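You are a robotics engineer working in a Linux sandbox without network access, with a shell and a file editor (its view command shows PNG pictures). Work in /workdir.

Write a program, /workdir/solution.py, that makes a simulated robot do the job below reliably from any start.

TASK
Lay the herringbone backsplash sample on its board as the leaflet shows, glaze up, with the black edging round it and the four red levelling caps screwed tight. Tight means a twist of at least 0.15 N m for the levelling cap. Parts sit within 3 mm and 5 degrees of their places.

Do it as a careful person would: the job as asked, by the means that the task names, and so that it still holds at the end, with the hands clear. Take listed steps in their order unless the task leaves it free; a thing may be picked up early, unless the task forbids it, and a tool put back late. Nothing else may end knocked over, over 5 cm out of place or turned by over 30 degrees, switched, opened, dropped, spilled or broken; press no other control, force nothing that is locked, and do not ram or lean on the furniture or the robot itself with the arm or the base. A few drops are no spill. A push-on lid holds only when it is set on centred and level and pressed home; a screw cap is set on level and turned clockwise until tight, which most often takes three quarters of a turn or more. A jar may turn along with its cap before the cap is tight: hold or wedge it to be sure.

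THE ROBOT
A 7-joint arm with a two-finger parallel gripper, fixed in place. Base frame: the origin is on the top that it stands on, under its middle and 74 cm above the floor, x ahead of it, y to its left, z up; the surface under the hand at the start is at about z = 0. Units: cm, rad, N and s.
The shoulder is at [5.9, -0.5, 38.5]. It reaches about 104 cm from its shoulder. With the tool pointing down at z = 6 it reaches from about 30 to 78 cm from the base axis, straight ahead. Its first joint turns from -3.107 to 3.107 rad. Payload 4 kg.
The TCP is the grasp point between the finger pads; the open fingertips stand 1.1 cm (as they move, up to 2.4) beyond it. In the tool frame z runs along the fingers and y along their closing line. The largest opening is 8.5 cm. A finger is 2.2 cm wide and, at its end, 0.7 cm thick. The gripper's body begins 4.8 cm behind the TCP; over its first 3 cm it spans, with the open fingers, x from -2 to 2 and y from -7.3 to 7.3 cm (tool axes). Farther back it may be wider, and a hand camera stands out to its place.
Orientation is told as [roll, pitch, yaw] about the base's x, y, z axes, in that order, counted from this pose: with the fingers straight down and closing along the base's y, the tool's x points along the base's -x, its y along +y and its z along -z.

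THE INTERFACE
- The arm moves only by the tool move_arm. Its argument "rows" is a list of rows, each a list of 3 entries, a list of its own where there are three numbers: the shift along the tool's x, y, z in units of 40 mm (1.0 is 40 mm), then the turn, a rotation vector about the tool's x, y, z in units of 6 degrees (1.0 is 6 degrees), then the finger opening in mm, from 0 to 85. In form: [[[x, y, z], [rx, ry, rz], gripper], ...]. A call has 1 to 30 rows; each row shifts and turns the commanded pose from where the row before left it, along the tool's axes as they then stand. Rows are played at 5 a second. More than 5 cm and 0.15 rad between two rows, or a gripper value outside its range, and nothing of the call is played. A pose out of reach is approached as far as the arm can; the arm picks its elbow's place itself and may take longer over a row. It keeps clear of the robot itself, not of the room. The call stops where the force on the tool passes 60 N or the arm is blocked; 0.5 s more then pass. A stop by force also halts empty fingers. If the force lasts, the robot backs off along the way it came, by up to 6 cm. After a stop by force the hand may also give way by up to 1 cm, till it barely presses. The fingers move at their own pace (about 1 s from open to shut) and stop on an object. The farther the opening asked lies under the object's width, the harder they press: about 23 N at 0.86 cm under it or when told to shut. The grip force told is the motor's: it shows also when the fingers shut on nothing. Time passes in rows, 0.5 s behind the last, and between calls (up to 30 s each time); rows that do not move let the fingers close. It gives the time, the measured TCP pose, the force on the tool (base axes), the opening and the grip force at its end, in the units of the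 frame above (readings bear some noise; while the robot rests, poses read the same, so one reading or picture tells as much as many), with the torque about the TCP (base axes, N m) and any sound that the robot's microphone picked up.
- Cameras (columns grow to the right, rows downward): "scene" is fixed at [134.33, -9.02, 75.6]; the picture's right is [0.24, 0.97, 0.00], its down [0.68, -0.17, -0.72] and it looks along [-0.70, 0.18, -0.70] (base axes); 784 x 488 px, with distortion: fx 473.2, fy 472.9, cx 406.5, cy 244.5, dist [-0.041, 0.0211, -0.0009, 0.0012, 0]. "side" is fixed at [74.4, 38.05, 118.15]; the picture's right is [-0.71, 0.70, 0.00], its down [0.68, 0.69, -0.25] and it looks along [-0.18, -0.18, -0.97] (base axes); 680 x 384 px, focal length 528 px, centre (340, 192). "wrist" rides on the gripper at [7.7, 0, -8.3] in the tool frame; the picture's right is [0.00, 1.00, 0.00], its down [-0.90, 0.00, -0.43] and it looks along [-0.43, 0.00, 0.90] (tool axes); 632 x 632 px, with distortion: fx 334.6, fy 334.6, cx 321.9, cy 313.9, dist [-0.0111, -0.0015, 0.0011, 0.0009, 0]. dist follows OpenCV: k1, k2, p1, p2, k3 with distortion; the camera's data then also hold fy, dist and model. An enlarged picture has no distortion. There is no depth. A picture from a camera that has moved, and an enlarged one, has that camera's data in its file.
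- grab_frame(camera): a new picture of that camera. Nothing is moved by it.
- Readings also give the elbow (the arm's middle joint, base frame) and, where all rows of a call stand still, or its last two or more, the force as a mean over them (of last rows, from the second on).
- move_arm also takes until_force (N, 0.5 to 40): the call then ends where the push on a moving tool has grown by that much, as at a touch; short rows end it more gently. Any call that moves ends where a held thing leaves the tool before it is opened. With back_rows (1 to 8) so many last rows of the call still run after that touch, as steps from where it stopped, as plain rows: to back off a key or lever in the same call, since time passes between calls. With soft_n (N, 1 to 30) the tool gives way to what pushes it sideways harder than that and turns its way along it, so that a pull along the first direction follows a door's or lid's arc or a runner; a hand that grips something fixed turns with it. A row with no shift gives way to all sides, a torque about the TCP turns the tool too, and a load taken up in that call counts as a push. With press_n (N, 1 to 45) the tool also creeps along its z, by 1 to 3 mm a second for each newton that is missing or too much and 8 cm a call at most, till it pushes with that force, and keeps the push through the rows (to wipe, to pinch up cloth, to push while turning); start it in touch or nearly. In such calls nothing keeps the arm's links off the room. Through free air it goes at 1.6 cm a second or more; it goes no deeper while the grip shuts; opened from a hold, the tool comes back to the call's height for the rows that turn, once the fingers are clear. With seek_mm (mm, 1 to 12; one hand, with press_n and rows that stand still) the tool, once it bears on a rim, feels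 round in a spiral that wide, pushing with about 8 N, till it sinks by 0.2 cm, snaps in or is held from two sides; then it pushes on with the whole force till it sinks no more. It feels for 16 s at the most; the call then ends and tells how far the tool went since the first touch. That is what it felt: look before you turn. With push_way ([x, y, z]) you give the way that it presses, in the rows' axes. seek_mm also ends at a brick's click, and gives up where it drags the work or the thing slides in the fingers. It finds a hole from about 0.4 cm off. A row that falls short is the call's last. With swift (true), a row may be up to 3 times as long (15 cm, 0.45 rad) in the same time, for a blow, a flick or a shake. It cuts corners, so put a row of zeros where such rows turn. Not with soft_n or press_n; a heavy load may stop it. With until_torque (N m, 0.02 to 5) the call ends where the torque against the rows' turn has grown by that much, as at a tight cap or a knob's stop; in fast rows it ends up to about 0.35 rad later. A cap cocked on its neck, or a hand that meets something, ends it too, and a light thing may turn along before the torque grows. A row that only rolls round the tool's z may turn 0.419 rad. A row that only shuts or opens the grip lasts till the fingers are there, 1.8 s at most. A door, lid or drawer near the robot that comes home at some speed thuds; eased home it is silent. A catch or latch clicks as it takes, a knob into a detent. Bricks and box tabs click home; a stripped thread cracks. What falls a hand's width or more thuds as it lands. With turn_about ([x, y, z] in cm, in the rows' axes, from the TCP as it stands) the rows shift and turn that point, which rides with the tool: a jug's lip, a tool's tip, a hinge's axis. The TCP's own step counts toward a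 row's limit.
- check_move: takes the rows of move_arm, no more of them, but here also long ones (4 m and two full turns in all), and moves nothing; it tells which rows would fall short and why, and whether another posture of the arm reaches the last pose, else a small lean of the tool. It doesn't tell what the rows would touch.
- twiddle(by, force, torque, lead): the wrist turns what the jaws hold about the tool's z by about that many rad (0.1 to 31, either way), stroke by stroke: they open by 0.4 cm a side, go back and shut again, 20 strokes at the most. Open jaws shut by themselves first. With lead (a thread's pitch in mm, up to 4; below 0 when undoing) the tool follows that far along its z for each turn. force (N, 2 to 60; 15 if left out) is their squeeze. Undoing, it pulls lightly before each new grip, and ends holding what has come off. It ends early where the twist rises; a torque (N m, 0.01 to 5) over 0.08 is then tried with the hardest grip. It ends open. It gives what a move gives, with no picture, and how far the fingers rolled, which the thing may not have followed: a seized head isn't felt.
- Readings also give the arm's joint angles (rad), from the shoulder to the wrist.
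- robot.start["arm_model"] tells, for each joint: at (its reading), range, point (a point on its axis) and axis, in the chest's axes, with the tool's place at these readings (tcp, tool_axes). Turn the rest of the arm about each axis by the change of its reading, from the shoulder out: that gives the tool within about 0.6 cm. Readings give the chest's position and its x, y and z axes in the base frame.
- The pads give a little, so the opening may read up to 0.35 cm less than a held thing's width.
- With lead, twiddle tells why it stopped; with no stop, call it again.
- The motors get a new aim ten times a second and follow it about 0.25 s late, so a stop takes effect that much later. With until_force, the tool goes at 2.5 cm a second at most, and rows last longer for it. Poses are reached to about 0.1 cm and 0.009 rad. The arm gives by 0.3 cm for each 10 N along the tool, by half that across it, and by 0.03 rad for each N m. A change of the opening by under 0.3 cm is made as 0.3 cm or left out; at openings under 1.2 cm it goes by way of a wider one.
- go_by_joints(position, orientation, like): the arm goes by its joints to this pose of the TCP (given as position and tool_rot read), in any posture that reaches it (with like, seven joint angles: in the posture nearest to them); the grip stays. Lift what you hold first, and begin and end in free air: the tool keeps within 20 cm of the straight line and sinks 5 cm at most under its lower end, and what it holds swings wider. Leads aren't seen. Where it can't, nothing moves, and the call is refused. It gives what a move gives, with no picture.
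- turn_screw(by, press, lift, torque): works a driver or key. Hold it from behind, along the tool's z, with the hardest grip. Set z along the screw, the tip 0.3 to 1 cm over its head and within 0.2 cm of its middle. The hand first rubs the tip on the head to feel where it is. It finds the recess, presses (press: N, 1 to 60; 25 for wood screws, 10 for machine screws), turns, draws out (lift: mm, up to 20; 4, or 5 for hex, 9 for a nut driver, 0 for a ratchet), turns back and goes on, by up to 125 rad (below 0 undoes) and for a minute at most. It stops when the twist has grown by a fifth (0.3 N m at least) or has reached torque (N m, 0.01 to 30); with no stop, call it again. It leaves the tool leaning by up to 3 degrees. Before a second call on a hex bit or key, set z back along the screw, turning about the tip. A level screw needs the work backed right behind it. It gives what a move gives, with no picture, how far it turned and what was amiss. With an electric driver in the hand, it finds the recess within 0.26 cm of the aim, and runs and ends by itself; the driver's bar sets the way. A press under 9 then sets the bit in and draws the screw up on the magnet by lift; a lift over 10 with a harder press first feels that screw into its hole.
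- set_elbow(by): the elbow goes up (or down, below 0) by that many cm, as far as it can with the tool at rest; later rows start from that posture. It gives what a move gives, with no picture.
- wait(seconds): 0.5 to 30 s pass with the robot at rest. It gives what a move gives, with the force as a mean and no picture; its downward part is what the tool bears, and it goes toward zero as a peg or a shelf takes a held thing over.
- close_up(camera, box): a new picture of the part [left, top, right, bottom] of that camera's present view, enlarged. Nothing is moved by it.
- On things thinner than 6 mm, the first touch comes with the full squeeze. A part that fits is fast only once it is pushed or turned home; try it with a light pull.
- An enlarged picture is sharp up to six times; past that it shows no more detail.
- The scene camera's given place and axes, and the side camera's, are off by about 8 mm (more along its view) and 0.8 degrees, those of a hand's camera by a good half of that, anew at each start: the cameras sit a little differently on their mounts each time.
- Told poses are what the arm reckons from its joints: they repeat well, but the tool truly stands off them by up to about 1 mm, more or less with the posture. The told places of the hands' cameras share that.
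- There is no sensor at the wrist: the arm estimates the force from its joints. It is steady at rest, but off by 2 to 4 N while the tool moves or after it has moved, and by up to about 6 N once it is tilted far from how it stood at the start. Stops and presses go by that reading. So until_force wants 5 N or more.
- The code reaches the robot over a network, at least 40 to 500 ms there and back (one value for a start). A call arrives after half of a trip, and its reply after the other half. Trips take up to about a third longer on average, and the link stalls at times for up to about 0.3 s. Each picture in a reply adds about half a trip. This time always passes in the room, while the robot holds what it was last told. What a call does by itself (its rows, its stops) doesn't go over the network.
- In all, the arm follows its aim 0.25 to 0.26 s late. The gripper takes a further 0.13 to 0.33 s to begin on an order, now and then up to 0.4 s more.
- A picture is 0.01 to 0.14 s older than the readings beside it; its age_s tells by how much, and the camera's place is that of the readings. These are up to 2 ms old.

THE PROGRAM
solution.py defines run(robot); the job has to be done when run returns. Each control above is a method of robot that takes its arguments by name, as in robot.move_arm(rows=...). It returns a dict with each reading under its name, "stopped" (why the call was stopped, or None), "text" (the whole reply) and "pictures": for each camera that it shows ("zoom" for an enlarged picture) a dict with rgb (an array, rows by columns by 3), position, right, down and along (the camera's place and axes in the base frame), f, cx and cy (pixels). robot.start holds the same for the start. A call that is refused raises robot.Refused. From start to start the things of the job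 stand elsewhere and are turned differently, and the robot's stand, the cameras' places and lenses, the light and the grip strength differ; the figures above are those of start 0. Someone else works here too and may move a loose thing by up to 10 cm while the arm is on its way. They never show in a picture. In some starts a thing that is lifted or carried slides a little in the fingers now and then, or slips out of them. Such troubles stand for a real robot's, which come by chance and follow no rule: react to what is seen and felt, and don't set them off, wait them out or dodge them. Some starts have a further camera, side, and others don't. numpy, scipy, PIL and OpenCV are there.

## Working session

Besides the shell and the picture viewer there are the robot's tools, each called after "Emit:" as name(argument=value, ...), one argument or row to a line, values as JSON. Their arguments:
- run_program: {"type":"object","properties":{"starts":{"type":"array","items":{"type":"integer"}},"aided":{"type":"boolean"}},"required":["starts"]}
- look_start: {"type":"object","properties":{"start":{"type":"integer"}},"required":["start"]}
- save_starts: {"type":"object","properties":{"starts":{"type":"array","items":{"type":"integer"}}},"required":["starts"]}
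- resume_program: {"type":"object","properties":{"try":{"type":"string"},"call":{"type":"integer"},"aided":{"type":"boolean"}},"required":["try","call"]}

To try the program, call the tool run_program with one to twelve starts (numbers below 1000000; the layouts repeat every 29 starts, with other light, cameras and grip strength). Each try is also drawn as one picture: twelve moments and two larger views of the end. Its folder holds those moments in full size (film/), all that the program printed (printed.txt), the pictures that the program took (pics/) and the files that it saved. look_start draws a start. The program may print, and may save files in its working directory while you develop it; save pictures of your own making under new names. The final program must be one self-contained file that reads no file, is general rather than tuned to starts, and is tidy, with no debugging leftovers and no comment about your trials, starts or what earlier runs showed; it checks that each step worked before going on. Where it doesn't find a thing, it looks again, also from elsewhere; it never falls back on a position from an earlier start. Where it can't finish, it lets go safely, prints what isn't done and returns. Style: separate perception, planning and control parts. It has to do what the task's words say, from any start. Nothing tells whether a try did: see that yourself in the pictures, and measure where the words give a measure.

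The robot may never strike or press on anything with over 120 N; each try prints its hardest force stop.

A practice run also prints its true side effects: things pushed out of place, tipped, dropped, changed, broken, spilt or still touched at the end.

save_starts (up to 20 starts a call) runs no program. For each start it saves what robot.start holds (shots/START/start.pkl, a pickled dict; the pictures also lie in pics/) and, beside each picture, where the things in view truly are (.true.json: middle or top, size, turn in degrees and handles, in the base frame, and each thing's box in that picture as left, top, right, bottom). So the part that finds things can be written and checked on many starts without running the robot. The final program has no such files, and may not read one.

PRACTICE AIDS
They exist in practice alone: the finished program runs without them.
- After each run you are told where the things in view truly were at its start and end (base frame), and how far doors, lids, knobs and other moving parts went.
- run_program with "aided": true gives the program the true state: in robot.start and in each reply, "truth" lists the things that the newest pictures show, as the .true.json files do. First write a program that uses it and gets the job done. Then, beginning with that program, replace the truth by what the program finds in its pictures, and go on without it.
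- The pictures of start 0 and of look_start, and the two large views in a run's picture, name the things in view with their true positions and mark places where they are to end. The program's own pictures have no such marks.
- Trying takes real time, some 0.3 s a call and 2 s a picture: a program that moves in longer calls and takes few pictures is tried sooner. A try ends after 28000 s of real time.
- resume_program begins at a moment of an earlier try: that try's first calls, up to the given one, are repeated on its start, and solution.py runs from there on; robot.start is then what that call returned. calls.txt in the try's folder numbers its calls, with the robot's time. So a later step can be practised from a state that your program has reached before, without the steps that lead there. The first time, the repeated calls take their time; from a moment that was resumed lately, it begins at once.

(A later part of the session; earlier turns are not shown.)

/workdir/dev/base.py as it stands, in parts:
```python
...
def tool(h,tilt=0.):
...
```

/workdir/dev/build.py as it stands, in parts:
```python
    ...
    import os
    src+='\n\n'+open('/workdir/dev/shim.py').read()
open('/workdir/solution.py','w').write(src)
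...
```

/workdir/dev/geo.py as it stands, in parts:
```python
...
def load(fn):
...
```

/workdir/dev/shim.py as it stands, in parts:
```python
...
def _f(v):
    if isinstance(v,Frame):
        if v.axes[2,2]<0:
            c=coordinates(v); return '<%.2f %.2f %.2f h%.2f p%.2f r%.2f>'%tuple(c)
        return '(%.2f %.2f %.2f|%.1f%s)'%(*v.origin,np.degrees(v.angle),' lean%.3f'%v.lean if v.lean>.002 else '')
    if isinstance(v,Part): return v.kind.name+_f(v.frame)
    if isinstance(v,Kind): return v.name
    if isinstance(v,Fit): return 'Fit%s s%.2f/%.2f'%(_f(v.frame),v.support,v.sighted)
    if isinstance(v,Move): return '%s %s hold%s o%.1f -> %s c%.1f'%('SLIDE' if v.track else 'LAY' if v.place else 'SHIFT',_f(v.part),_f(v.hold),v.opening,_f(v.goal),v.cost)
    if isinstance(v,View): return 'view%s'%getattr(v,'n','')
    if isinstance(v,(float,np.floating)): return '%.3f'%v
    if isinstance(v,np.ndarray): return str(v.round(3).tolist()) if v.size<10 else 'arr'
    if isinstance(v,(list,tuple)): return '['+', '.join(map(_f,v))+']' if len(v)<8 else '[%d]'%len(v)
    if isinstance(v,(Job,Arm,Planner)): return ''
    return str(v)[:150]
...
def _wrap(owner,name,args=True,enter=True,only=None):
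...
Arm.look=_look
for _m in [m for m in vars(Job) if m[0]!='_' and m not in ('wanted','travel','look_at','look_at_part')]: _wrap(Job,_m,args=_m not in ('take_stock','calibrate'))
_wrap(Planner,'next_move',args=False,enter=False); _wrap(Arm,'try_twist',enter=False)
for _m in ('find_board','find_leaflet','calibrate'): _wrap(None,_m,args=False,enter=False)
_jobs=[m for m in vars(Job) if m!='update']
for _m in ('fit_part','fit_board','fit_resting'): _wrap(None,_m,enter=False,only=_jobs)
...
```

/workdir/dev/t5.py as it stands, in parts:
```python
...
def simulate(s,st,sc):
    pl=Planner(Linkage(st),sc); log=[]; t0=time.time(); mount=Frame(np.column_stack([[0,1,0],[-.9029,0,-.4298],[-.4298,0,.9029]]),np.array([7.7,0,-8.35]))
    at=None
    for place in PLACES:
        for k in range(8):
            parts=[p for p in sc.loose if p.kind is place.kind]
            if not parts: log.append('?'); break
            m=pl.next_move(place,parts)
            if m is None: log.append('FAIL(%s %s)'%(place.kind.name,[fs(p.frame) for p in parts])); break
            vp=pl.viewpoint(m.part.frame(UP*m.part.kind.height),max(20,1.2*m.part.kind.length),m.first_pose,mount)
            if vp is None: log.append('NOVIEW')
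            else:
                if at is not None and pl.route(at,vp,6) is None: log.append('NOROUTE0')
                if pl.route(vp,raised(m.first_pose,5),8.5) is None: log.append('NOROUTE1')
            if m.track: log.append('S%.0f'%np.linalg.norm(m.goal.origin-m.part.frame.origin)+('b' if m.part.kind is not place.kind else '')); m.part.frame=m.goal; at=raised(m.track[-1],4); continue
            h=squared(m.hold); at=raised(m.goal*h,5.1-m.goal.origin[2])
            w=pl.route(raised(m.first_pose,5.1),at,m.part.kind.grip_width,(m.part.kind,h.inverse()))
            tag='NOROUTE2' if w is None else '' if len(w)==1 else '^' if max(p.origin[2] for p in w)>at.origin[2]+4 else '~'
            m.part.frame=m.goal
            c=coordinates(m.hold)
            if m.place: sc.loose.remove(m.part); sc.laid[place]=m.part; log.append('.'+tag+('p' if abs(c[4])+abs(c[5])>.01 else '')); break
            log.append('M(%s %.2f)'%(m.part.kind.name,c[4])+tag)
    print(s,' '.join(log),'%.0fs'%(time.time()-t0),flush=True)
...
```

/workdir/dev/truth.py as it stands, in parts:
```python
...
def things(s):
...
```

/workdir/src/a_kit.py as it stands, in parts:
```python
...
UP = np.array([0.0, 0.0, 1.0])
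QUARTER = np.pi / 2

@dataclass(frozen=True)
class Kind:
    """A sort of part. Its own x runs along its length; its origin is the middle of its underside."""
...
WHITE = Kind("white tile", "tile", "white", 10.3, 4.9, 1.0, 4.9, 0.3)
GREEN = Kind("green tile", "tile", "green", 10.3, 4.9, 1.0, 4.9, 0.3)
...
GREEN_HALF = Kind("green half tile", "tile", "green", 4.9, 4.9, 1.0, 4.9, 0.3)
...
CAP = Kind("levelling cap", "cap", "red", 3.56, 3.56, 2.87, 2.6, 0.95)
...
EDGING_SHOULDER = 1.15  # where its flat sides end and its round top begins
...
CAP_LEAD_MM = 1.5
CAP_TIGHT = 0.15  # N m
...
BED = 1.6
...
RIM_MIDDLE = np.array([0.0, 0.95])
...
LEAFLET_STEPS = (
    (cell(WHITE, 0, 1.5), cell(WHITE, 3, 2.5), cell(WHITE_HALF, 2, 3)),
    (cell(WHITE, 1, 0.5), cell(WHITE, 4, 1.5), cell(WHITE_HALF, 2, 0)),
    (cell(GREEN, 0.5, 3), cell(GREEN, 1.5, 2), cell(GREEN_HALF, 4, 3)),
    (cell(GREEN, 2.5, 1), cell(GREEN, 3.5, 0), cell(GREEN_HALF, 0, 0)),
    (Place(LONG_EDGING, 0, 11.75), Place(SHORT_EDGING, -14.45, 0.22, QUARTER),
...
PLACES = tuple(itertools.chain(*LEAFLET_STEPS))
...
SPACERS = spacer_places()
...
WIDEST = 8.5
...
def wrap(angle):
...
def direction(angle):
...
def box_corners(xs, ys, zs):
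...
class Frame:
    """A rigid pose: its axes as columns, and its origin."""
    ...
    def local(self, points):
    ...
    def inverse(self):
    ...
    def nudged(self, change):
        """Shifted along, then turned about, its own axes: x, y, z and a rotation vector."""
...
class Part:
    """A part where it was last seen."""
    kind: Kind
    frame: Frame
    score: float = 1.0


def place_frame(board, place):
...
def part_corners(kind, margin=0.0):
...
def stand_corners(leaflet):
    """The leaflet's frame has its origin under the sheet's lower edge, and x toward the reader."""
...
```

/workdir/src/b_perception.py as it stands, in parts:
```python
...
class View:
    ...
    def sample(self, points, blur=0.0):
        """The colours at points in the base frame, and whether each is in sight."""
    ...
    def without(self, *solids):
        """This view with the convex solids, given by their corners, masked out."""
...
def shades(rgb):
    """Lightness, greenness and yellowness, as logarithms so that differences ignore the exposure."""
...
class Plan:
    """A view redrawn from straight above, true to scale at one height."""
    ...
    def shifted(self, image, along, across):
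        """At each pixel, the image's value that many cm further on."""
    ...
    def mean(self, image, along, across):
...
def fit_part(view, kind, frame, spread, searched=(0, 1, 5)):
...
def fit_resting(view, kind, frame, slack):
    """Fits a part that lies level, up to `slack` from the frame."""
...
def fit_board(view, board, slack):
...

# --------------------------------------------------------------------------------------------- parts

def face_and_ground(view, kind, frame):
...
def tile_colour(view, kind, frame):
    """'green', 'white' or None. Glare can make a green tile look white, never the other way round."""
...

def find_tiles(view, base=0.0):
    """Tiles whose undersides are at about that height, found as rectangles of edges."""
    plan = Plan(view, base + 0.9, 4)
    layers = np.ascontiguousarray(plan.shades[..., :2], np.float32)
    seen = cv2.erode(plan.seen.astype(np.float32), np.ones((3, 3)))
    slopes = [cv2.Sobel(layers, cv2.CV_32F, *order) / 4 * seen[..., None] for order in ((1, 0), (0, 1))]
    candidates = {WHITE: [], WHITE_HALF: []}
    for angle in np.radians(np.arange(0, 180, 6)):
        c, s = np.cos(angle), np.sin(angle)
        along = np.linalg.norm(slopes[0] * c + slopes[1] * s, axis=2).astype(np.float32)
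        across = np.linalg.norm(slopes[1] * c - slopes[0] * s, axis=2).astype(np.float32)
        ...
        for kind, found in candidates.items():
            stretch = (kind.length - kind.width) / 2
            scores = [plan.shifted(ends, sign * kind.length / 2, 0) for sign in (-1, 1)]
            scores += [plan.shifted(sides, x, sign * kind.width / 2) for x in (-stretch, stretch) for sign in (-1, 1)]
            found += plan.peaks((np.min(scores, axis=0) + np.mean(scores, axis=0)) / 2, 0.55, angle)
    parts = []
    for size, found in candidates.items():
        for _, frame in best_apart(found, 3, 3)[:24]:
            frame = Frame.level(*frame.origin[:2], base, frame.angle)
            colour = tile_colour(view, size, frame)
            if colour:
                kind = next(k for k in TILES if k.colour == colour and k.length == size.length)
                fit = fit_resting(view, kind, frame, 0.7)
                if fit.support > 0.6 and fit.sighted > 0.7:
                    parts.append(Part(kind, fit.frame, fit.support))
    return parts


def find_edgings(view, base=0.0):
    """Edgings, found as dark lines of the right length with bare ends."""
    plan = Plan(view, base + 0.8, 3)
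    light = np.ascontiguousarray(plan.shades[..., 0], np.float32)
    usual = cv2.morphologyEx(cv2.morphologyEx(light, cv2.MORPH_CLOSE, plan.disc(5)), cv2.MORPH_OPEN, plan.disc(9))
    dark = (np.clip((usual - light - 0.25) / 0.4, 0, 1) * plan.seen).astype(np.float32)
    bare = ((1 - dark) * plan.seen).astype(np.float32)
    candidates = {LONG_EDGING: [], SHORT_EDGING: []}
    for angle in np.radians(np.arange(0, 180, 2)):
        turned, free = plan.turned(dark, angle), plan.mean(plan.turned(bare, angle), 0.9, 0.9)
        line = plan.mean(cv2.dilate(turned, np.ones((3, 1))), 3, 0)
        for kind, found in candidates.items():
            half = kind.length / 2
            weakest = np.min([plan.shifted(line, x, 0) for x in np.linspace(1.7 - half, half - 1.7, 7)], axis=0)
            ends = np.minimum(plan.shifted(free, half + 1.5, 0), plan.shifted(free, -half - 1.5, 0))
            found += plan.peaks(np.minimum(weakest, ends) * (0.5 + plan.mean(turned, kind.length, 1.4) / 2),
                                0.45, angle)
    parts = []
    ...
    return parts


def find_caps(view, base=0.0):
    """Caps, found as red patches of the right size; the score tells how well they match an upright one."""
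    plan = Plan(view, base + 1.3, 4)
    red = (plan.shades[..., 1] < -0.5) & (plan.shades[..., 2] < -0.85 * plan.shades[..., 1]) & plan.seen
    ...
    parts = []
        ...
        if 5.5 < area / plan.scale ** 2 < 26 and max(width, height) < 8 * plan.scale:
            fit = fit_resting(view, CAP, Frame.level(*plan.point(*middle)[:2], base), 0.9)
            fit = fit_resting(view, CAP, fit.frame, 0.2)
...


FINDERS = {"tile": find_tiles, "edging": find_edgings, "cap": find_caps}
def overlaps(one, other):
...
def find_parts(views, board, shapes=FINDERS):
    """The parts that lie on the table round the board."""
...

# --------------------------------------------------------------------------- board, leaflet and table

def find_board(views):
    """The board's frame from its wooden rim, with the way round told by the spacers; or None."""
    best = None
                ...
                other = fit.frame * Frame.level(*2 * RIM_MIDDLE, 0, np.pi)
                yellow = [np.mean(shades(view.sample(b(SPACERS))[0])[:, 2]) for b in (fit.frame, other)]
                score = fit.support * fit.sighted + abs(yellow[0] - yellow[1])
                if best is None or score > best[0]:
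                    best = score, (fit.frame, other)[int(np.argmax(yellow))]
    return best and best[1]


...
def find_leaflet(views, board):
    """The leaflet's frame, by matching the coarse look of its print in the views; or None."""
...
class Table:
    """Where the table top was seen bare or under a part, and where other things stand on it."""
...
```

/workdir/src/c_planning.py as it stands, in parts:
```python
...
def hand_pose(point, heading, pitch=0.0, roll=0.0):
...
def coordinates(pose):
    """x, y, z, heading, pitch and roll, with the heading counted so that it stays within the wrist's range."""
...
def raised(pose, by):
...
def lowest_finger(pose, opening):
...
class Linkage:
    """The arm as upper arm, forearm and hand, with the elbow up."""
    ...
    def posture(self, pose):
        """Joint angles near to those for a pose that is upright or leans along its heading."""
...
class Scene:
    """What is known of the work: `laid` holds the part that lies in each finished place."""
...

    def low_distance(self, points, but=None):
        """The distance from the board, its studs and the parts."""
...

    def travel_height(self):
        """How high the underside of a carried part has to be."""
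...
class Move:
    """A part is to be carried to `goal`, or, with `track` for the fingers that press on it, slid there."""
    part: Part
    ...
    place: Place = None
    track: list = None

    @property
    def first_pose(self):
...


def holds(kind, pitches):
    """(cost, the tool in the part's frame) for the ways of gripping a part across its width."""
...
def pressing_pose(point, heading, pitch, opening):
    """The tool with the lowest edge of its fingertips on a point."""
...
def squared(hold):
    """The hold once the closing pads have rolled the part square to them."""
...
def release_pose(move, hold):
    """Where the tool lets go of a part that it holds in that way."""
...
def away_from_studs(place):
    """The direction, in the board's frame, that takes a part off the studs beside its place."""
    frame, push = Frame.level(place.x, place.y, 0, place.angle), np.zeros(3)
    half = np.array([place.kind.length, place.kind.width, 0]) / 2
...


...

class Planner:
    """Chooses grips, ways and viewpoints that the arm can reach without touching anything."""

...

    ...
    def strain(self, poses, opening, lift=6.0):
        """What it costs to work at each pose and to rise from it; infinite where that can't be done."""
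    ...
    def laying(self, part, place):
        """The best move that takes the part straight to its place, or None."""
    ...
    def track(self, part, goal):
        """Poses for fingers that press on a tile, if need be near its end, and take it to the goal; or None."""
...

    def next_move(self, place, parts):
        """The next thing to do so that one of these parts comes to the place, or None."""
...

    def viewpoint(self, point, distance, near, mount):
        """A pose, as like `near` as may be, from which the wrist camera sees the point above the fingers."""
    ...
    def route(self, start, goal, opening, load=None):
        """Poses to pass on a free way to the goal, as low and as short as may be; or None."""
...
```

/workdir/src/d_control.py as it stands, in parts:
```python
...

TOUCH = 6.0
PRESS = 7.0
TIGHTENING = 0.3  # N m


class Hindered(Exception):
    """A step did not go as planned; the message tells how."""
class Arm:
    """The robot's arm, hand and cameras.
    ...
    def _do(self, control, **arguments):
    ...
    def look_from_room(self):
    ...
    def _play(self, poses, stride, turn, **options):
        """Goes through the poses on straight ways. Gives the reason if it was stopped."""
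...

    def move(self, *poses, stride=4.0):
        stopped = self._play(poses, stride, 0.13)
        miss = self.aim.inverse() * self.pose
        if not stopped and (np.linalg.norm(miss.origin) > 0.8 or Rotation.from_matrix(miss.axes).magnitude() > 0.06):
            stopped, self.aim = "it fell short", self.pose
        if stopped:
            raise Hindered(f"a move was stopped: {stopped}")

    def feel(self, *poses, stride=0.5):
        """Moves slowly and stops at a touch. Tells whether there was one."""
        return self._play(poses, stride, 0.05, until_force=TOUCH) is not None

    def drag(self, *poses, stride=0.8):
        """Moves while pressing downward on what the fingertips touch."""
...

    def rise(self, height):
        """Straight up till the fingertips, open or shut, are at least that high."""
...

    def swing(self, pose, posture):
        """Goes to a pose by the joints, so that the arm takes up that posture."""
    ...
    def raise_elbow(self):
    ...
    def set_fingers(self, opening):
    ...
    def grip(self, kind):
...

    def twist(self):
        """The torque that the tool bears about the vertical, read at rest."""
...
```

```bash
cd /workdir; python3 - <<'EOF'
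p='src/d_control.py'; s=open(p).read()
s=s.replace('''TOUCH = 6.0
PRESS = 7.0
TIGHTENING = 0.3  # N m
''','''TOUCH = 6.0
PRESS = 7.0
PROOF_TWIST = CAP_TIGHT + 0.05
FINAL_TWIST = 3 * CAP_TIGHT
''')
a=s.index('    def move(self'); b=s.index('    def feel(self')
s=s[:a]+'''    def move(self, *poses, stride=4.0):
        """Moves through free air."""
        stopped = self._play(poses, stride, 0.13)
        miss = self.aim.inverse() * self.pose
        distance, turn = np.linalg.norm(miss.origin), Rotation.from_matrix(miss.axes).magnitude()
        if distance > 0.25 or turn > 0.03:
            self.aim = self.pose
        if stopped or distance > 1.8 or turn > 0.1:
            raise Hindered(f"a move was stopped: {stopped or 'it fell short'}")

'''+s[b:]
a=s.index('    def rise(self'); b=s.index('    def swing(self')
s=s[:a]+'''    def seek(self):
        """Feels round for the spot where the held part sinks."""
        self._do("move_arm", rows=[[[0, 0, 0], [0, 0, 0], self.opening * 10]] * 3, press_n=PRESS + 1, seek_mm=6)
        self.aim = self.pose

'''+s[b:]
a=s.index('    def twist(self')
s=s[:a]+'''    def twist(self, angle, torque):
        """Turns the cap between the fingers, clockwise if the angle is above 0, and lets go.

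        Gives how far the fingers turned before the twist rose to the torque, or None if it never did.
        """
        reply = self._do("twiddle", by=angle, torque=torque, lead=float(np.copysign(CAP_LEAD_MM, angle)))
        self.aim, self.opening = self.pose, self.width
        return abs(reply["fingers rolled"]) if "rose" in (reply["stopped"] or "") else None

    def screw_tight(self):
        """Runs the cap down, gives it a last firm turn, and tells whether it then stands the proof twist."""
        for turns in (4, 2, 1):
            self.twist(2 * np.pi * turns, PROOF_TWIST)
            self.twist(0.8, FINAL_TWIST)
            turned = self.twist(1.0, PROOF_TWIST)
            if turned is not None and turned < 0.5:
                return True
        return False
'''
open(p,'w').write(s)

p='src/a_kit.py'; s=open(p).read()
s=s.replace('''    """A part where it was last seen."""
    kind: Kind
    frame: Frame
    score: float = 1.0
''','''    """A part where it was last seen. One that has gone astray may lean, or lie on other things."""
    kind: Kind
    frame: Frame
    score: float = 1.0
    astray: bool = False
''')
s=s.replace('''@dataclass(frozen=True)
class Place:''','''@dataclass(frozen=True)
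class Place:''')
open(p,'w').write(s)

p='src/c_planning.py'; s=open(p).read()
s=s.replace('''    def low_distance(self''','''    def move_board(self, board):
        change, self.board = board * self.board.inverse(), board
        for part in self.laid.values():
            part.frame = change * part.frame

    def wanted(self, kind):
        return sum(place.kind is kind and place not in self.laid for place in PLACES)

    def low_distance(self''')
s=s.replace('''class Planner:
''','''def tile_nudges(frame, target):
    """Small steps that take a tile from where it lies to its cell, and then once round it."""
    turn = min((wrap(target.angle + QUARTER * count - frame.angle) for count in range(4)), key=abs)
    start, end = np.array([*frame.origin[:2], frame.angle]), np.array([*target.origin[:2], frame.angle + turn])
    count = max(np.linalg.norm(end[:2] - start[:2]) / 0.4, abs(turn) / 0.06)
    way = [Frame.level(x, y, 0, angle) for x, y, angle in np.linspace(start, end, int(count) + 2)]
    ring = ((0.2, 0.2), (-0.2, 0.2), (-0.2, -0.2), (0.2, -0.2), (0, 0))
    way += [way[-1] * Frame.level(x, y) for x, y in ring]
    return [after * before.inverse() for before, after in zip(way, way[1:])]


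def edging_nudges(onward, inward):
    """Small steps that take an edging off the rim and then, in a zigzag, along its slot."""
    steps = [0.2 * inward] + [0.35 * onward + 0.25 * sign * inward for sign in (0, -1, 1, -1, 1, 0, 0, 0)]
    return [Frame.level(*step) for step in steps]


class Planner:
''')
s=s.replace('''    def viewpoint(self''','''    def touching(self, point, angle, opening, near):
        """A pose, as like `near` as may be, with the fingertips on a point and square to that angle; or None."""
        options = box_corners(angle + QUARTER * np.arange(4), (0, 0.1, -0.1, 0.25), (0,))[:, :2]
        poses = [pressing_pose(point, heading, pitch, opening) for heading, pitch in options]
        costs = 8 * np.abs(wrap(options[:, 0] - coordinates(near)[3])) + 150 * np.abs(options[:, 1])
        costs += self.strain(poses, opening)
        return poses[np.argmin(costs)] if np.isfinite(costs).any() else None

    def viewpoint(self''')
open(p,'w').write(s)

p='src/b_perception.py'; s=open(p).read()
s=s.replace('''def find_tiles(view, base=0.0):
    """Tiles whose undersides are at about that height, found as rectangles of edges."""
    plan = Plan(view, base + 0.9, 4)''','''def find_tiles(view, **region):
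    """Tiles that lie at z = 0, found as rectangles of edges."""
    plan = Plan(view, 0.9, 4, **region)''')
s=s.replace('''            frame = Frame.level(*frame.origin[:2], base, frame.angle)
''','')
s=s.replace('''def find_edgings(view, base=0.0):
    """Edgings, found as dark lines of the right length with bare ends."""
    plan = Plan(view, base + 0.8, 3)''','''def find_edgings(view, **region):
    """Edgings that lie at z = 0, found as dark lines of the right length with bare ends."""
    plan = Plan(view, 0.8, 3, **region)''')
s=s.replace('''def find_caps(view, base=0.0):''','''def find_caps(view, **region):''').replace('''Plan(view, base + 1.3, 4)''','''Plan(view, 1.3, 4, **region)''').replace('''Frame.level(*plan.point(*middle)[:2], base)''','''Frame.level(*plan.point(*middle)[:2])''')
s=s.replace('''# --------------------------------------------------------------------------- board, leaflet and table
''','''def find_stray(views, kind, near, known):
    """A part that may lean or lie on other things, within some 12 cm of a point; or None.

    The finder is run on planes at several heights and leans, and what it finds is tried in all views.
    """
    def is_known(frame):
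        return any(part.kind.length == kind.length and np.linalg.norm(part.frame.origin - frame.origin) < 0.7
                   for part in known)

    leans = [np.zeros(3)] + [0.22 * direction(way) for way in np.arange(6) * np.pi / 3 if kind.shape == "tile"]
    best, least = None, 0.6
    for view, height, lean in itertools.product(views, (0.0, 1.1, 2.3), leans):
        plane, seen_from_plane = Frame.level(*near[:2], height).nudged([0, 0, 0, *lean]), copy.copy(view)
        seen_from_plane.camera = plane.inverse() * view.camera
        for part in FINDERS[kind.shape](seen_from_plane, centre=(0, 0), radius=13 + kind.length / 2):
            if part.kind.length != kind.length:
                continue
            frame, tilt = plane * part.frame, min(0.15, 1.2 / kind.length)
            for other in (view, *views):
                frame = fit_part(other, kind, frame, (0.4, 0.4, 0.8, tilt, tilt, 0.03), (0, 1, 2)).frame
            support = np.mean([fit_resting(other, kind, frame, 0.1).support for other in views])
            if support > least and not is_known(frame):
                best, least = frame, support
    return best


def fit_held(view, kind, expected):
    """The frame of a part between the fingers, which may have slid along them or tipped; None if unclear."""
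    slides = kind.shape != "edging"
    best = fit_part(view, kind, expected, (0.3 * slides, 0.03, 0.02, 0.002, 0.004, 0.003), (0,))
    for along in (1.5, 4.0) if slides else ():
        fit = fit_part(view, kind, expected, (along, 0.1, 0.4, 0.02, 0.2, 0.02), (0, 2, 4))
        if fit.support > max(best.support + 0.12, 0.6):
            best = fit
    return best.frame if best.support > 0.5 else None


def is_in_place(view, part):
    """Whether a laid part shows where it belongs."""
    if part.kind.shape == "edging":
        line = np.outer(np.linspace(-0.48, 0.48, 30) * part.kind.length, (1, 0, 0)) + UP * EDGING_SHOULDER
        colours, seen = view.sample(part.frame(line[:, None] + np.outer((-0.4, 0, 0.4), (0, 1, 0))))
        dark = colours.max(axis=2).min(axis=1) < 70
        return seen[:, 1].mean() > 0.3 and dark[seen[:, 1]].mean() > 0.85
    fit = fit_resting(view, part.kind, part.frame, 0.5)
    return fit.support > 0.5 and np.linalg.norm(fit.frame.origin - part.frame.origin) < 0.3


# --------------------------------------------------------------------------- board, leaflet and table
''')
s=s.replace('''def find_board(views):
    """The board's frame from its wooden rim, with the way round told by the spacers; or None."""''','''def find_board(views, former=None):
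    """The board's frame from its wooden rim, or None. Its former frame, else the spacers, tell the way round."""''')
s=s.replace('''                score = fit.support * fit.sighted + abs(yellow[0] - yellow[1])
''','''                score = fit.support * fit.sighted + abs(yellow[0] - yellow[1])
                if former:
                    yellow = [np.cos(b.angle - former.angle) for b in (fit.frame, other)]
''').replace('yellow = [np.mean(shades(view.sample(b(SPACERS))','likely = [np.mean(shades(view.sample(b(SPACERS))').replace('abs(yellow[0] - yellow[1])','abs(likely[0] - likely[1])').replace('yellow = [np.cos(b.angle','likely = [np.cos(b.angle').replace('np.argmax(yellow)','np.argmax(likely)')
open(p,'w').write(s)
EOF
cat > src/e_job.py <<'EOF'
# ======================================================================================================
# The job
# ======================================================================================================

SURVEY_HEIGHT = 42.0
SURVEY = ((-65, 38, 0.2), (-40, 50, 0.5), (-20, 38, 0.2), (0, 50, 0.5), (15, 38, 0.2), (35, 50, 0.5),
          (50, 38, 0.2), (65, 50, 0.5), (75, 38, 0.2))  # azimuth in degrees, radius, pitch
OVERVIEW_DISTANCE = 30.0
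ATTEMPTS = 24  # for one place; a look and a move count one each
SEATED = (-0.3, 0.18)  # how far the top of a part that sits in its place may be felt below or above its height


class Job:
    """Does the leaflet's steps: for each part it looks, plans, acts and checks."""

    def __init__(self, robot):
        self.arm, self.linkage = Arm(robot), Linkage(robot.start)
        self.scene = self.planner = None
        self.load = None  # the kind of the part in the hand, and its frame in the tool's
        self.rim_error = None  # from the board's frame to the one that its rim gives in the overview

    # ---------------------------------------------------------------------------------- getting about

    def lift(self):
        """Goes straight up till the fingers, and what they hold, are above all parts."""
        arm = self.arm
        lowest = min(lowest_finger(arm.aim, 0), lowest_finger(arm.aim, arm.width))
        if self.load:
            kind, frame = self.load
            lowest = (arm.aim * frame)(part_corners(kind))[:, 2].min()
        missing = self.scene.travel_height() - lowest
        if missing > 0.3:
            arm.move(raised(arm.aim, missing), stride=1.2)

    def travel(self, goal):
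        self.lift()
        way = self.planner.route(self.arm.aim, goal, self.arm.width, self.load)
        if way is None:
            raise Hindered("no free way was found")
        self.arm.move(*way, stride=3.0 if self.load else 4.5)

    def look(self):
        return self.arm.look().without(stand_corners(self.scene.leaflet))

    def look_at(self, point, distance, near):
        pose = self.planner.viewpoint(point, distance, near, self.arm.mount)
        if pose is None:
            raise Hindered("no viewpoint was found")
        self.travel(pose)
        self.arm.raise_elbow()
        if self.load:
            return self.without_load(self.look())
        self.arm.set_fingers(WIDEST)
        return self.look()

    def look_at_part(self, part, near, stretch=1.0):
        return self.look_at(part.frame(UP * part.kind.height), stretch * max(20, 1.2 * part.kind.length), near)

    def look_at_board(self, distance=OVERVIEW_DISTANCE, turn=0.0):
        middle = self.scene.board([*RIM_MIDDLE, 0])
        return self.look_at(middle, distance, hand_pose(middle, np.arctan2(middle[1], middle[0]) + turn))

    def without_load(self, view):
        kind, frame = self.load
        return view.without((view.tool * frame)(part_corners(kind, 0.5)))

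    # ---------------------------------------------------------------------------------- finding things

    def sweep(self, shift=0.0):
        """Wrist views from high up, near and far in turn, all round the arm's front."""
        arm, views = self.arm, []
        poses = [hand_pose(self.linkage.shoulder * [1, 1, 0] + radius * direction(azimuth) + SURVEY_HEIGHT * UP,
                           azimuth, pitch)
                 for degrees, radius, pitch in SURVEY for azimuth in [np.radians(degrees - shift)]]
        if self.scene is None:
            arm.move(raised(arm.aim, SURVEY_HEIGHT - arm.aim.origin[2]))
        for pose in poses[::-1] if arm.aim.origin[1] > 0 else poses:
            try:
                if self.scene:
                    self.travel(pose)
                    arm.set_fingers(WIDEST)
                else:
                    arm.swing(pose, self.linkage.posture(pose))
            except Hindered:
                continue
            views.append(arm.look())
        return views

    def survey(self):
        """Finds the board and the leaflet, calibrates the wrist camera on the board, and finds the parts."""
        views = []
        for shift in (0, 8, 16):
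            views += self.sweep(shift)
            room = self.arm.look_from_room()
            board = find_board(views) or find_board([room])
            leaflet = board and find_leaflet([*views, room], board)
            if leaflet:
                break
        else:
            raise Hindered("the board and its leaflet were not found")
        self.scene = Scene(board, leaflet)
        self.planner = Planner(self.linkage, self.scene)
        self.calibrate(views)
        self.scene.leaflet = find_leaflet(views, self.scene.board) or leaflet
        self.take_stock(views)

    def calibrate(self, far_views):
        arm, scene = self.arm, self.scene
        for more in (0, 3, 6):
            views = [self.look_at_board(distance + more, turn) for distance, turn in ((19, -1.3), (24, 1.3))]
            views.append(self.look_at_board())
            scene.board = find_board(views[2:]) or scene.board
            error, board, agreeing = calibrate(views + far_views, scene.board)
            if agreeing < 60:
                error, board, agreeing = calibrate(views, scene.board)
            if agreeing >= 35:
                arm.camera_error, scene.board = error, board
                for view in views + far_views:
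                    view.camera = view.told.nudged(error)
                self.rim_error = board.inverse() * fit_board(views[2], board, 0.2).frame
                return
        raise Hindered("the spacers on the board could not be made out")

    def take_stock(self, views):
        scene = self.scene
        views = [view.without(stand_corners(scene.leaflet)) for view in views]
        found = sorted(find_parts(views, scene.board), key=lambda part: -part.score)
        scene.loose = [part for index, part in enumerate(found)
                       if sum(other.kind is part.kind for other in found[:index]) < scene.wanted(part.kind)
                       or part.score > 1.7]
        scene.table = Table(views, scene.board, scene.leaflet, scene.loose)

    def follow_board(self):
        """Measures the board anew, as it may have been shifted. Gives the view of it."""
        scene = self.scene
        for stretch in (1.0, 1.6, 1.0, 2.0, 1.0):
            view = self.look_at_board(stretch * OVERVIEW_DISTANCE)
            fit = fit_board(view, scene.board, 0.5)
            if fit.support > 0.7 and stretch == 1:
                scene.move_board(fit_board(view, fit.frame, 0.2).frame * self.rim_error.inverse())
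                return view
            scene.move_board(find_board([view], scene.board) or scene.board)
        raise Hindered("the board was lost from sight")

    def measure(self, part, near):
        """Measures a loose part from close by, and its neighbours. Tells whether it was found."""
        if part.astray:
            return self.trace(part, near)
        self.update(self.look_at_part(part, near))
        if part in self.scene.loose:
            return True
        self.update(self.look_at_part(part, near, 1.8))
        return False

    def update(self, view):
        """Brings the parts on the table in line with a view."""
        scene = self.scene
        for part in [part for part in scene.loose if not part.astray]:
            fit = fit_resting(view, part.kind, part.frame, 1.0)
            fit = fit_resting(view, part.kind, fit.frame, 0.2)
            if fit.sighted > 0.75 and fit.support > 0.55:
                part.frame = fit.frame
                if part.kind.colour == "white" and tile_colour(view, part.kind, part.frame) == "green":
                    part.kind = GREEN if part.kind is WHITE else GREEN_HALF
            elif fit.sighted > 0.9:
                scene.loose.remove(part)
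        shapes = {place.kind.shape for place in PLACES
                  if sum(part.kind is place.kind for part in scene.loose) < scene.wanted(place.kind)}
        for part in find_parts([view], scene.board, sorted(shapes)):
            if not any(overlaps(part, known) for known in scene.loose):
                scene.loose.append(part)

    def trace(self, part, near):
        """Looks from two sides for a part that has gone astray. Tells whether it was found."""
        scene, heading = self.scene, coordinates(near)[3]
        known = [other for other in (*scene.loose, *scene.laid.values()) if other is not part]
        for stretch, turns in ((1.2, (0, 1.2)), (1.6, (-1.2, 0.6))):
            views = [self.look_at_part(part, hand_pose(near.origin, heading + turn), stretch) for turn in turns]
            frame = find_stray(views, part.kind, part.frame.origin, known)
            if frame:
                part.frame = frame
                if frame.origin[2] < 0.3 and frame.lean < 0.06:
                    part.frame, part.astray = Frame.level(*frame.origin[:2], 0, frame.angle), False
                    self.update(views[-1])
                return part in scene.loose
        scene.loose.remove(part)
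        return False

    # ------------------------------------------------------------------------------------ moving parts

    def slide(self, move):
        """Drags a tile over the table with the fingertips on its glaze."""
        arm, first = self.arm, move.track[0]
        self.travel(raised(first, self.scene.travel_height() - move.part.kind.height))
        arm.set_fingers(move.opening)
        if not arm.feel(raised(first, -1.5)) or abs(arm.pose.origin[2] - first.origin[2]) > 0.6:
            raise Hindered("the fingers did not come down on the tile")
        sag = arm.aim.origin[2] - first.origin[2]
        move.part.frame = move.goal
        arm.drag(*(raised(pose, sag) for pose in move.track[1:]))

    def pick(self, move):
        arm, kind, pose = self.arm, move.part.kind, move.first_pose
        self.travel(raised(pose, self.scene.travel_height() - move.part.frame.origin[2]))
        arm.set_fingers(move.opening)
        arm.feel(pose)
        if arm.pose.origin[2] > pose.origin[2] + 0.2:
            raise Hindered("the fingers met something beside the part")
        arm.grip(kind)
        if not arm.holds(kind):
            arm.set_fingers(move.opening)
            raise Hindered("the fingers did not close on the part")
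        self.scene.loose.remove(move.part)
        self.load = kind, squared(move.hold).inverse()

    def carry(self, move):
        """Takes a part to its goal. If that fails, the part is put back, or noted where it fell."""
        self.pick(move)
        try:
            self.hover(move)
            self.set_down(move)
        except Hindered:
            self.put_back(move.part)
            raise
        part = Part(move.part.kind, move.goal)
        if move.place:
            self.check(part, move.place)
        else:
            self.scene.loose.append(part)

    def over_goal(self, move, underside):
        """The tool's pose with the held part's underside that high over its goal, and a little off the studs."""
        pose = move.goal * self.load[1].inverse()
        dodge = self.scene.board.axes @ away_from_studs(move.place) if move.place else np.zeros(3)
        return Frame(pose.axes, pose.origin + 0.3 * dodge + (underside - move.goal.origin[2]) * UP)

    def hover(self, move):
        """Brings the part over its goal, and sees how it lies in the hand and whether the board is still there."""
        scene, kind = self.scene, move.part.kind
        for looked_for_board in (False, True):
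            self.travel(self.over_goal(move, scene.travel_height()))
            view = self.look()
            if not self.arm.holds(kind):
                raise Hindered("the part slipped out")
            seen = fit_held(view, kind, view.tool * self.load[1])
            self.load = kind, view.tool.inverse() * seen if seen else self.load[1]
            if looked_for_board or not move.place or board_is_at(self.without_load(view), scene.board):
                return
            goal_on_board = scene.board.inverse() * move.goal
            self.follow_board()
            move.goal = scene.board * goal_on_board

    def set_down(self, move):
        arm, kind = self.arm, move.part.kind
        pose = release_pose(move, self.load[1].inverse())
        arm.move(self.over_goal(move, self.scene.travel_height() - 0.3))
        if not move.place:
            arm.feel(raised(pose, 0.05))
        elif kind is CAP:
            arm.feel(pose, stride=0.25)
            if arm.holds(kind) and arm.pose.origin[2] > pose.origin[2] + 1.1:
                arm.seek()
        else:
            arm.feel(self.over_goal(move, 3.5), raised(pose, 0.6), pose, stride=0.35)
        if not arm.holds(kind):
            raise Hindered("the part slipped out")
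        if arm.pose.origin[2] > pose.origin[2] + (1.1 if kind is CAP else 0.7):
            raise Hindered("the part met something above its goal")
        self.load = None
        if move.place and kind is CAP:
            if not arm.screw_tight():
                raise Hindered("the cap did not come tight")
        else:
            arm.set_fingers(kind.grip_width + 0.8)

    def put_back(self, part):
        """Sets a held part down where it came from, or else right here; it has to be looked for afterward."""
        arm = self.arm
        frame = self.load[1] if self.load else part.frame
        if self.load and arm.holds(part.kind):
            pose = part.frame * frame.inverse()
            try:
                self.travel(raised(pose, self.scene.travel_height() - part.frame.origin[2]))
            except Hindered:
                pass
            arm.feel(raised(arm.aim, pose.origin[2] - arm.aim.origin[2]))
        x, y, _ = (arm.pose * frame).origin if self.load else arm.pose.origin
        self.load = None
        self.scene.loose.append(Part(part.kind, Frame.level(x, y, BED), astray=True))
        arm.set_fingers(max(arm.width, part.kind.grip_width) + 0.8)

    # ---------------------------------------------------------------------------------------- checking

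    def touch(self, part, place, along=0.0):
        """Sets the fingertips on a part. Gives how far its top stands above where it should be."""
        arm, opening = self.arm, 2.4 if part.kind.shape == "tile" else 0.0
        top = place_frame(self.scene.board, place).origin[2] + part.kind.height
        point = part.frame([along * part.kind.length, 0, 0]) * [1, 1, 0] + top * UP
        pose = self.planner.touching(point, part.frame.angle, opening, arm.aim)
        if pose is None:
            raise Hindered("the part could not be touched")
        self.travel(raised(pose, max(self.scene.travel_height(), top + 1.5) - top))
        arm.set_fingers(opening)
        arm.feel(raised(pose, 1.0), raised(pose, -0.7), stride=0.3)
        return arm.pose.origin[2] - pose.origin[2]

    def check(self, part, place):
        """Feels whether a part sits in its place. An edging that rests on the rim is nudged into its slot."""
        scene = self.scene
        scene.laid[place] = part
        try:
            for nudges_left in (2, 1, 0):
                spots = (-0.33, 0.33) if part.kind.shape == "edging" else (0.0,)
                rises = [self.touch(part, place, along) for along in spots]
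                if SEATED[0] < min(rises) and max(rises) < SEATED[1]:
                    return
                if part.kind.shape != "edging" or min(rises) < SEATED[0] or max(rises) > 1.8 or not nudges_left:
                    raise Hindered("the part does not sit in its place")
                high = spots[int(np.argmax(rises))]
                steps = edging_nudges(-np.sign(high) * part.frame.axes[:, 0], towards(scene.board, part.frame))
                self.nudge(part, place, steps, high)
        except Hindered:
            scene.loose.append(replace(scene.laid.pop(place), astray=True))
            raise

    def nudge(self, part, place, steps, along=0.0):
        """Presses on a part and drags it step by step till it sinks into its place."""
        arm, rise = self.arm, self.touch(part, place, along)
        level = arm.pose.origin[2] - rise
        for step in steps if rise > SEATED[1] else ():
            arm.drag(step * arm.aim)
            if arm.pose.origin[2] < level + SEATED[1]:
                break
        self.follow_board()

    def inspect(self):
        """Looks over the laid parts; one that is in doubt is looked at closely, and taken up again if it is amiss."""
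        scene, view = self.scene, self.follow_board()
        for place, part in list(scene.laid.items()):
            if not is_in_place(view, part) and not is_in_place(self.look_at_part(part, self.arm.aim), part):
                try:
                    self.check(part, place)
                except Hindered:
                    continue

    # --------------------------------------------------------------------------------------- the steps

    def act(self, move):
        if move.track:
            self.slide(move)
        elif move.nudges:
            self.nudge(move.part, move.place, move.nudges)
            self.scene.loose.remove(move.part)
            self.check(Part(move.part.kind, place_frame(self.scene.board, move.place)), move.place)
        else:
            self.carry(move)

    def lay(self, place):
        """Brings a part to the place. Each part is measured right before it is moved."""
        scene, measured, trouble = self.scene, [], "no part was found for it"
        for _ in range(ATTEMPTS):
            try:
                stray = next((part for part in scene.loose if part.astray and part not in measured), None)
                move = None if stray else self.planner.next_move(place)
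                if stray:
                    measured += [stray] * self.measure(stray, self.arm.aim)
                elif move is None:
                    measured = []
                    self.take_stock(self.sweep())
                elif move.part not in measured:
                    measured += [move.part] * self.measure(move.part, move.first_pose)
                else:
                    measured = []
                    self.act(move)
            except Hindered as hindrance:
                trouble = str(hindrance)
            if place in scene.laid:
                return
        raise Hindered(f"{place}: {trouble}")

    def work(self):
        """Lays the parts step by step, and looks the board over after each step and after each cap."""
        stages = [*LEAFLET_STEPS[:-1], *((place,) for place in LEAFLET_STEPS[-1])]
        for count in range(1, len(stages) + 1):
            due = list(itertools.chain(*stages[:count]))
            for _ in range(3):
                for place in due:
                    if place not in self.scene.laid:
                        self.lay(place)
                self.inspect()
                if all(place in self.scene.laid for place in due):
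                    break
            else:
                raise Hindered("the parts did not stay in their places")

    def withdraw(self):
        """Takes the empty hand up and away from the work."""
        if self.scene:
            self.look_at_board()


def run(robot):
    job = Job(robot)
    for phase in (job.survey, job.work, job.withdraw):
        try:
            if job.scene or phase == job.survey:
                phase()
        except Hindered as hindrance:
            print(f"Stopped: {hindrance}")
    for place in PLACES:
        if not job.scene or place not in job.scene.laid:
            print(f"Not done: {place}")
EOF
python3 - <<'EOF'
p='/workdir/src/c_planning.py'; s=open(p).read()
s=s.replace('''    """A part is to be carried to `goal`, or, with `track` for the fingers that press on it, slid there."""''','''    """A part is to be carried to `goal`; or slid there along `track`, or by `nudges`, with the fingers on its top."""''')
s=s.replace('''    track: list = None
''','''    track: list = None
    nudges: list = None
''')
s=s.replace('''    """The direction, in the board's frame, that takes a part off the studs beside its place."""
''','''    """The direction, in the board's frame, that takes a part off the studs beside its place, not under it."""
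''')
s=s.replace('''def tile_nudges(''','''def towards(board, frame):
    """The direction across a part that points to the middle of the board."""
    return frame.axes[:, 1] * np.sign(frame.local(board.origin)[1])


def tile_nudges(''')
a=s.index('    def next_move('); b=s.index('    def touching(')
s=s[:a]+'''    def nudging(self, part, place):
        """A move for a tile that has just missed its cell, or None."""
        target = place_frame(self.scene.board, place)
        miss = target.inverse() * part.frame
        if (part.kind.shape == "tile" and np.linalg.norm(miss.origin[:2]) < 2.0 and miss.origin[2] < 1.3
                and np.abs(wrap(miss.angle + part.kind.turns)).min() < 0.3):
            return Move(part, None, 0.0, target, 0.0, place, nudges=tile_nudges(part.frame, target))
        return None

    def next_move(self, place):
        """The next thing to do so that a part comes to the place, or None. Strays are dealt with first."""
        strays = [part for part in self.scene.loose if part.astray]
        for parts in (strays, self.scene.loose):
            suited = [part for part in parts if part.kind is place.kind]
            for plan, chosen in ((lambda part: self.nudging(part, place), suited),
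                                 (lambda part: self.laying(part, place), suited),
                                 (self.fetching, strays if parts is strays else suited)):
                moves = [move for move in map(plan, chosen) if move]
                if moves:
                    return min(moves, key=lambda move: move.cost)
        return None

'''+s[b:]
open(p,'w').write(s)
p='/workdir/src/b_perception.py'; s=open(p).read()
s=s.replace('''# --------------------------------------------------------------------------------------------- parts
''','''def board_is_at(view, board):
    """Whether what a view shows of the rim is where the frame puts it."""
    fit = fit_board(view, board, 0.5)
    shift = np.linalg.norm(fit.frame.origin - board.origin)
    return fit.sighted < 0.12 or (fit.support > 0.45 and shift < 0.25)


# --------------------------------------------------------------------------------------------- parts
''')
open(p,'w').write(s)
p='/workdir/dev/shim.py'; s=open(p).read()
s=s.replace("m not in ('wanted','travel','look_at','look_at_part')","m not in ('travel','look_at','look_at_part','look','look_at_board','without_load','lift','over_goal','act','work')")
s=s.replace("_wrap(Arm,'try_twist',enter=False)","_wrap(Arm,'twist',enter=False)")
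s=s.replace("for _m in ('find_board','find_leaflet','calibrate')","for _m in ('find_board','find_leaflet','calibrate','find_stray','board_is_at')")
s=s.replace("_jobs=[m for m in vars(Job) if m!='update']","_jobs=[m for m in vars(Job) if m!='update']+['fit_held','board_is_at','is_in_place']\n_wrap(None,'is_in_place',enter=False)")
s=s.replace("_f(v.hold),v.opening","_f(v.hold),v.opening").replace("'SLIDE' if v.track else","'SLIDE' if v.track else 'NUDGE' if v.nudges else")
s=s.replace("if isinstance(v,Part): return v.kind.name+_f(v.frame)","if isinstance(v,Part): return v.kind.name+_f(v.frame)+'*'*v.astray")
open(p,'w').write(s)
p='/workdir/dev/t5.py'; s=open(p).read()
s=s.replace("pl.next_move(place,parts)","pl.next_move(place)")
open(p,'w').write(s)
EOF
python3 dev/build.py; python3 -m pyflakes solution.py 2>&1 | head; cd dev; python3 t5.py 0
```

```text
2006 lines
python3.13: No module named pyflakes
0 . S10 . . S14 . S20 . . . .~ . . S8 . . . . . . . . M(levelling cap -0.40) . 5s
```

Emit:
run_program(
  starts=[1170,1180,1172],
  aided=true,
)

```text
start 1170: the program ran to its end; ended at 345 s after 180 calls; force stops 0; side effects: none; picture: runs/015_start1170/film.png
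truly, at the start (base frame, cm): tile sample board middle [56.7, 19.9, 2.1], turned 135.0 degrees; white half tile middle [51.0, 46.7, 0.5], turned 124.0 degrees; white tile middle [87.0, 12.0, 0.5], turned 133.0 degrees; white tile middle [97.5, 0.3, 0.5], turned -33.0 degrees; white tile middle [79.2, 8.3, 0.5], turned 132.0 degrees; white tile middle [87.3, -2.0, 0.5], turned 129.0 degrees; white half tile middle [35.2, 39.5, 0.5], turned 46.0 degrees; green tile middle [74.6, -1.2, 0.5], turned 125.0 degrees; green half tile middle [41.7, 35.3, 0.5], turned 139.0 degrees; green tile middle [86.6, -12.8, 0.5], turned 125.0 degrees; green tile middle [67.4, -7.6, 0.5], turned -44.0 degrees; green half tile middle [28.4, 22.0, 0.5], turned -72.0 degrees; green tile middle [74.0, -21.2, 0.5], turned 16.0 degrees; short black edging middle [33.0, 47.6, 0.8], turned 135.0 degrees; short black edging middle [35.5, 55.3, 0.8], turned 137.0 degrees; long black edging middle [22.2, 53.4, 0.8], turned 146.0 degrees
truly, at the end (base frame, cm): tile sample board middle [56.7, 19.9, 2.1], turned 135.0 degrees; white half tile middle [51.0, 46.7, 0.5], turned 124.0 degrees; white tile middle [57.4, 12.9, 2.1], turned -135.0 degrees; white tile middle [97.5, 0.3, 0.5], turned -33.0 degrees; white tile middle [65.0, 13.0, 2.1], turned -135.0 degrees; white tile middle [57.3, 28.2, 2.1], turned -134.0 degrees; white half tile middle [63.1, 26.3, 2.1], turned 46.0 degrees; green tile middle [74.6, -1.2, 0.5], turned 125.0 degrees; green half tile middle [41.7, 35.3, 0.5], turned 139.0 degrees; green tile middle [86.6, -12.8, 0.5], turned 125.0 degrees; green tile middle [67.4, -7.6, 0.5], turned -44.0 degrees; green half tile middle [28.4, 22.0, 0.5], turned -72.0 degrees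; green tile middle [74.0, -21.2, 0.5], turned 16.0 degrees; short black edging middle [33.0, 47.6, 0.8], turned 135.0 degrees; short black edging middle [35.5, 55.3, 0.8], turned 137.0 degrees; long black edging middle [22.2, 53.4, 0.8], turned 146.0 degrees
Stopped: white tile at (10.8, 0.0) on the board: a move was stopped: it fell short
Not done: white tile at (10.8, 0.0) on the board
Not done: white half tile at (0.0, 8.1) on the board
Not done: green tile at (-8.1, -8.1) on the board
Not done: green tile at (-2.7, -2.7) on the board
Not done: green half tile at (10.8, -8.1) on the board
Not done: green tile at (2.7, 2.7) on the board
Not done: green tile at (8.1, 8.1) on the board
Not done: green half tile at (-10.8, 8.1) on the board
Not done: long edging at (0.0, 11.8) on the board
Not done: short edging at (-14.4, 0.2) on the board
Not done: short edging at (14.4, 0.2) on the board
Not done: levelling cap at (-8.1, 5.4) on the board
Not done: levelling cap at (8.1, 5.4) on the board
Not done: levelling cap at (-8.1, -5.4) on the board
Not done: levelling cap at (8.1, -5.4) on the board

start 1180: the program ran to its end; ended at 1447 s after 552 calls; force stops 0; side effects: none; picture: runs/015_start1180/film.png
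truly, at the start (base frame, cm): tile sample board middle [59.5, 15.8, 2.1], turned -137.0 degrees; white half tile middle [48.0, 39.2, 0.5], turned 161.0 degrees; white tile middle [89.9, 2.7, 0.5], turned 139.0 degrees; white tile middle [101.8, -8.7, 0.5], turned 127.0 degrees; white tile middle [79.3, -0.1, 0.5], turned 131.0 degrees; white tile middle [92.3, -13.2, 0.5], turned 133.0 degrees; white half tile middle [36.2, 30.6, 0.5], turned -46.0 degrees; green tile middle [70.8, -4.2, 0.5], turned -39.0 degrees; green half tile middle [44.9, 25.9, 0.5], turned -44.0 degrees; green tile middle [89.9, -26.8, 0.5], turned 14.0 degrees; green tile middle [65.3, -12.5, 0.5], turned 124.0 degrees; green half tile middle [33.0, 22.0, 0.5], turned -51.0 degrees; green tile middle [61.8, -30.7, 0.5], turned -23.0 degrees; short black edging middle [32.8, 34.6, 0.8], turned 133.0 degrees; short black edging middle [33.4, 40.2, 0.8], turned 135.0 degrees; long black edging middle [29.0, 41.6, 0.8], turned 137.0 degrees
truly, at the end (base frame, cm): tile sample board middle [59.5, 15.8, 2.1], turned -137.0 degrees; white half tile middle [53.3, 22.4, 2.1], turned 134.0 degrees; white tile middle [51.1, 16.7, 2.1], turned 133.0 degrees; white tile middle [51.0, 9.1, 2.1], turned 133.0 degrees; white tile middle [66.7, 23.9, 2.1], turned 134.0 degrees; white tile middle [66.5, 16.3, 2.1], turned 134.0 degrees; white half tile middle [64.5, 10.6, 2.1], turned -47.0 degrees; green tile middle [59.2, 27.9, 2.1], turned 44.0 degrees; green half tile middle [72.3, 18.0, 2.1], turned -47.0 degrees; green tile middle [58.5, 5.0, 2.1], turned 43.0 degrees; green tile middle [58.7, 12.6, 2.1], turned -137.0 degrees; green half tile middle [45.4, 14.9, 2.1], turned -47.0 degrees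; green tile middle [59.0, 20.3, 2.1], turned 44.0 degrees; short black edging middle [69.6, 26.2, 2.4], turned 43.0 degrees; short black edging middle [48.6, 6.3, 2.4], turned 43.0 degrees; long black edging middle [67.0, 7.9, 2.4], turned 133.0 degrees

start 1172: the program ran to its end; ended at 1256 s after 434 calls; force stops 0; side effects: none; picture: runs/015_start1172/film.png
truly, at the start (base frame, cm): tile sample board middle [50.0, 6.0, 2.1], turned 91.0 degrees; white half tile middle [67.4, 20.5, 0.5], turned -14.0 degrees; white tile middle [65.6, -23.5, 0.5], turned -47.0 degrees; white tile middle [60.0, -46.3, 0.5], turned 53.0 degrees; white tile middle [55.8, -20.8, 0.5], turned 88.0 degrees; white tile middle [56.0, -34.0, 0.5], turned 90.0 degrees; white half tile middle [56.2, 32.7, 0.5], turned -10.0 degrees; green tile middle [48.8, -20.8, 0.5], turned 92.0 degrees; green half tile middle [45.1, 26.6, 0.5], turned 87.0 degrees; green tile middle [44.1, -38.3, 0.5], turned 88.0 degrees; green tile middle [39.7, -17.3, 0.5], turned 103.0 degrees; green half tile middle [36.2, 31.5, 0.5], turned 167.0 degrees; green tile middle [33.5, -36.0, 0.5], turned 28.0 degrees; short black edging middle [47.0, 41.2, 0.8], turned -92.0 degrees; short black edging middle [56.0, 46.2, 0.8], turned 90.0 degrees; long black edging middle [36.3, 50.7, 0.8], turned 86.0 degrees
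truly, at the end (base frame, cm): tile sample board middle [50.0, 6.0, 2.1], turned 91.0 degrees; white half tile middle [59.0, 6.1, 2.1], turned 1.0 degrees; white tile middle [51.0, -4.8, 2.1], turned 0.0 degrees; white tile middle [50.8, 16.8, 2.1], turned -180.0 degrees; white tile middle [45.6, 0.5, 2.1], turned -179.0 degrees; white tile middle [56.2, 11.5, 2.1], turned -179.0 degrees; white half tile middle [42.8, 5.9, 2.1], turned 0.0 degrees; green tile middle [53.6, 3.4, 2.1], turned -90.0 degrees; green half tile middle [42.9, -4.9, 2.1], turned 0.0 degrees; green tile middle [59.1, -1.9, 2.1], turned 91.0 degrees; green tile middle [42.8, 14.1, 2.1], turned -89.0 degrees; green half tile middle [58.8, 17.0, 2.1], turned 91.0 degrees; green tile middle [48.2, 8.7, 2.1], turned 90.0 degrees; short black edging middle [50.6, 20.4, 2.4], turned -89.0 degrees; short black edging middle [50.9, -8.4, 2.4], turned 91.0 degrees; long black edging middle [39.2, 5.9, 2.4], turned -179.0 degrees
```

```bash
cd /workdir; ls runs | tail -4
```

```text
014_start0
015_start1170
015_start1172
015_start1180
```

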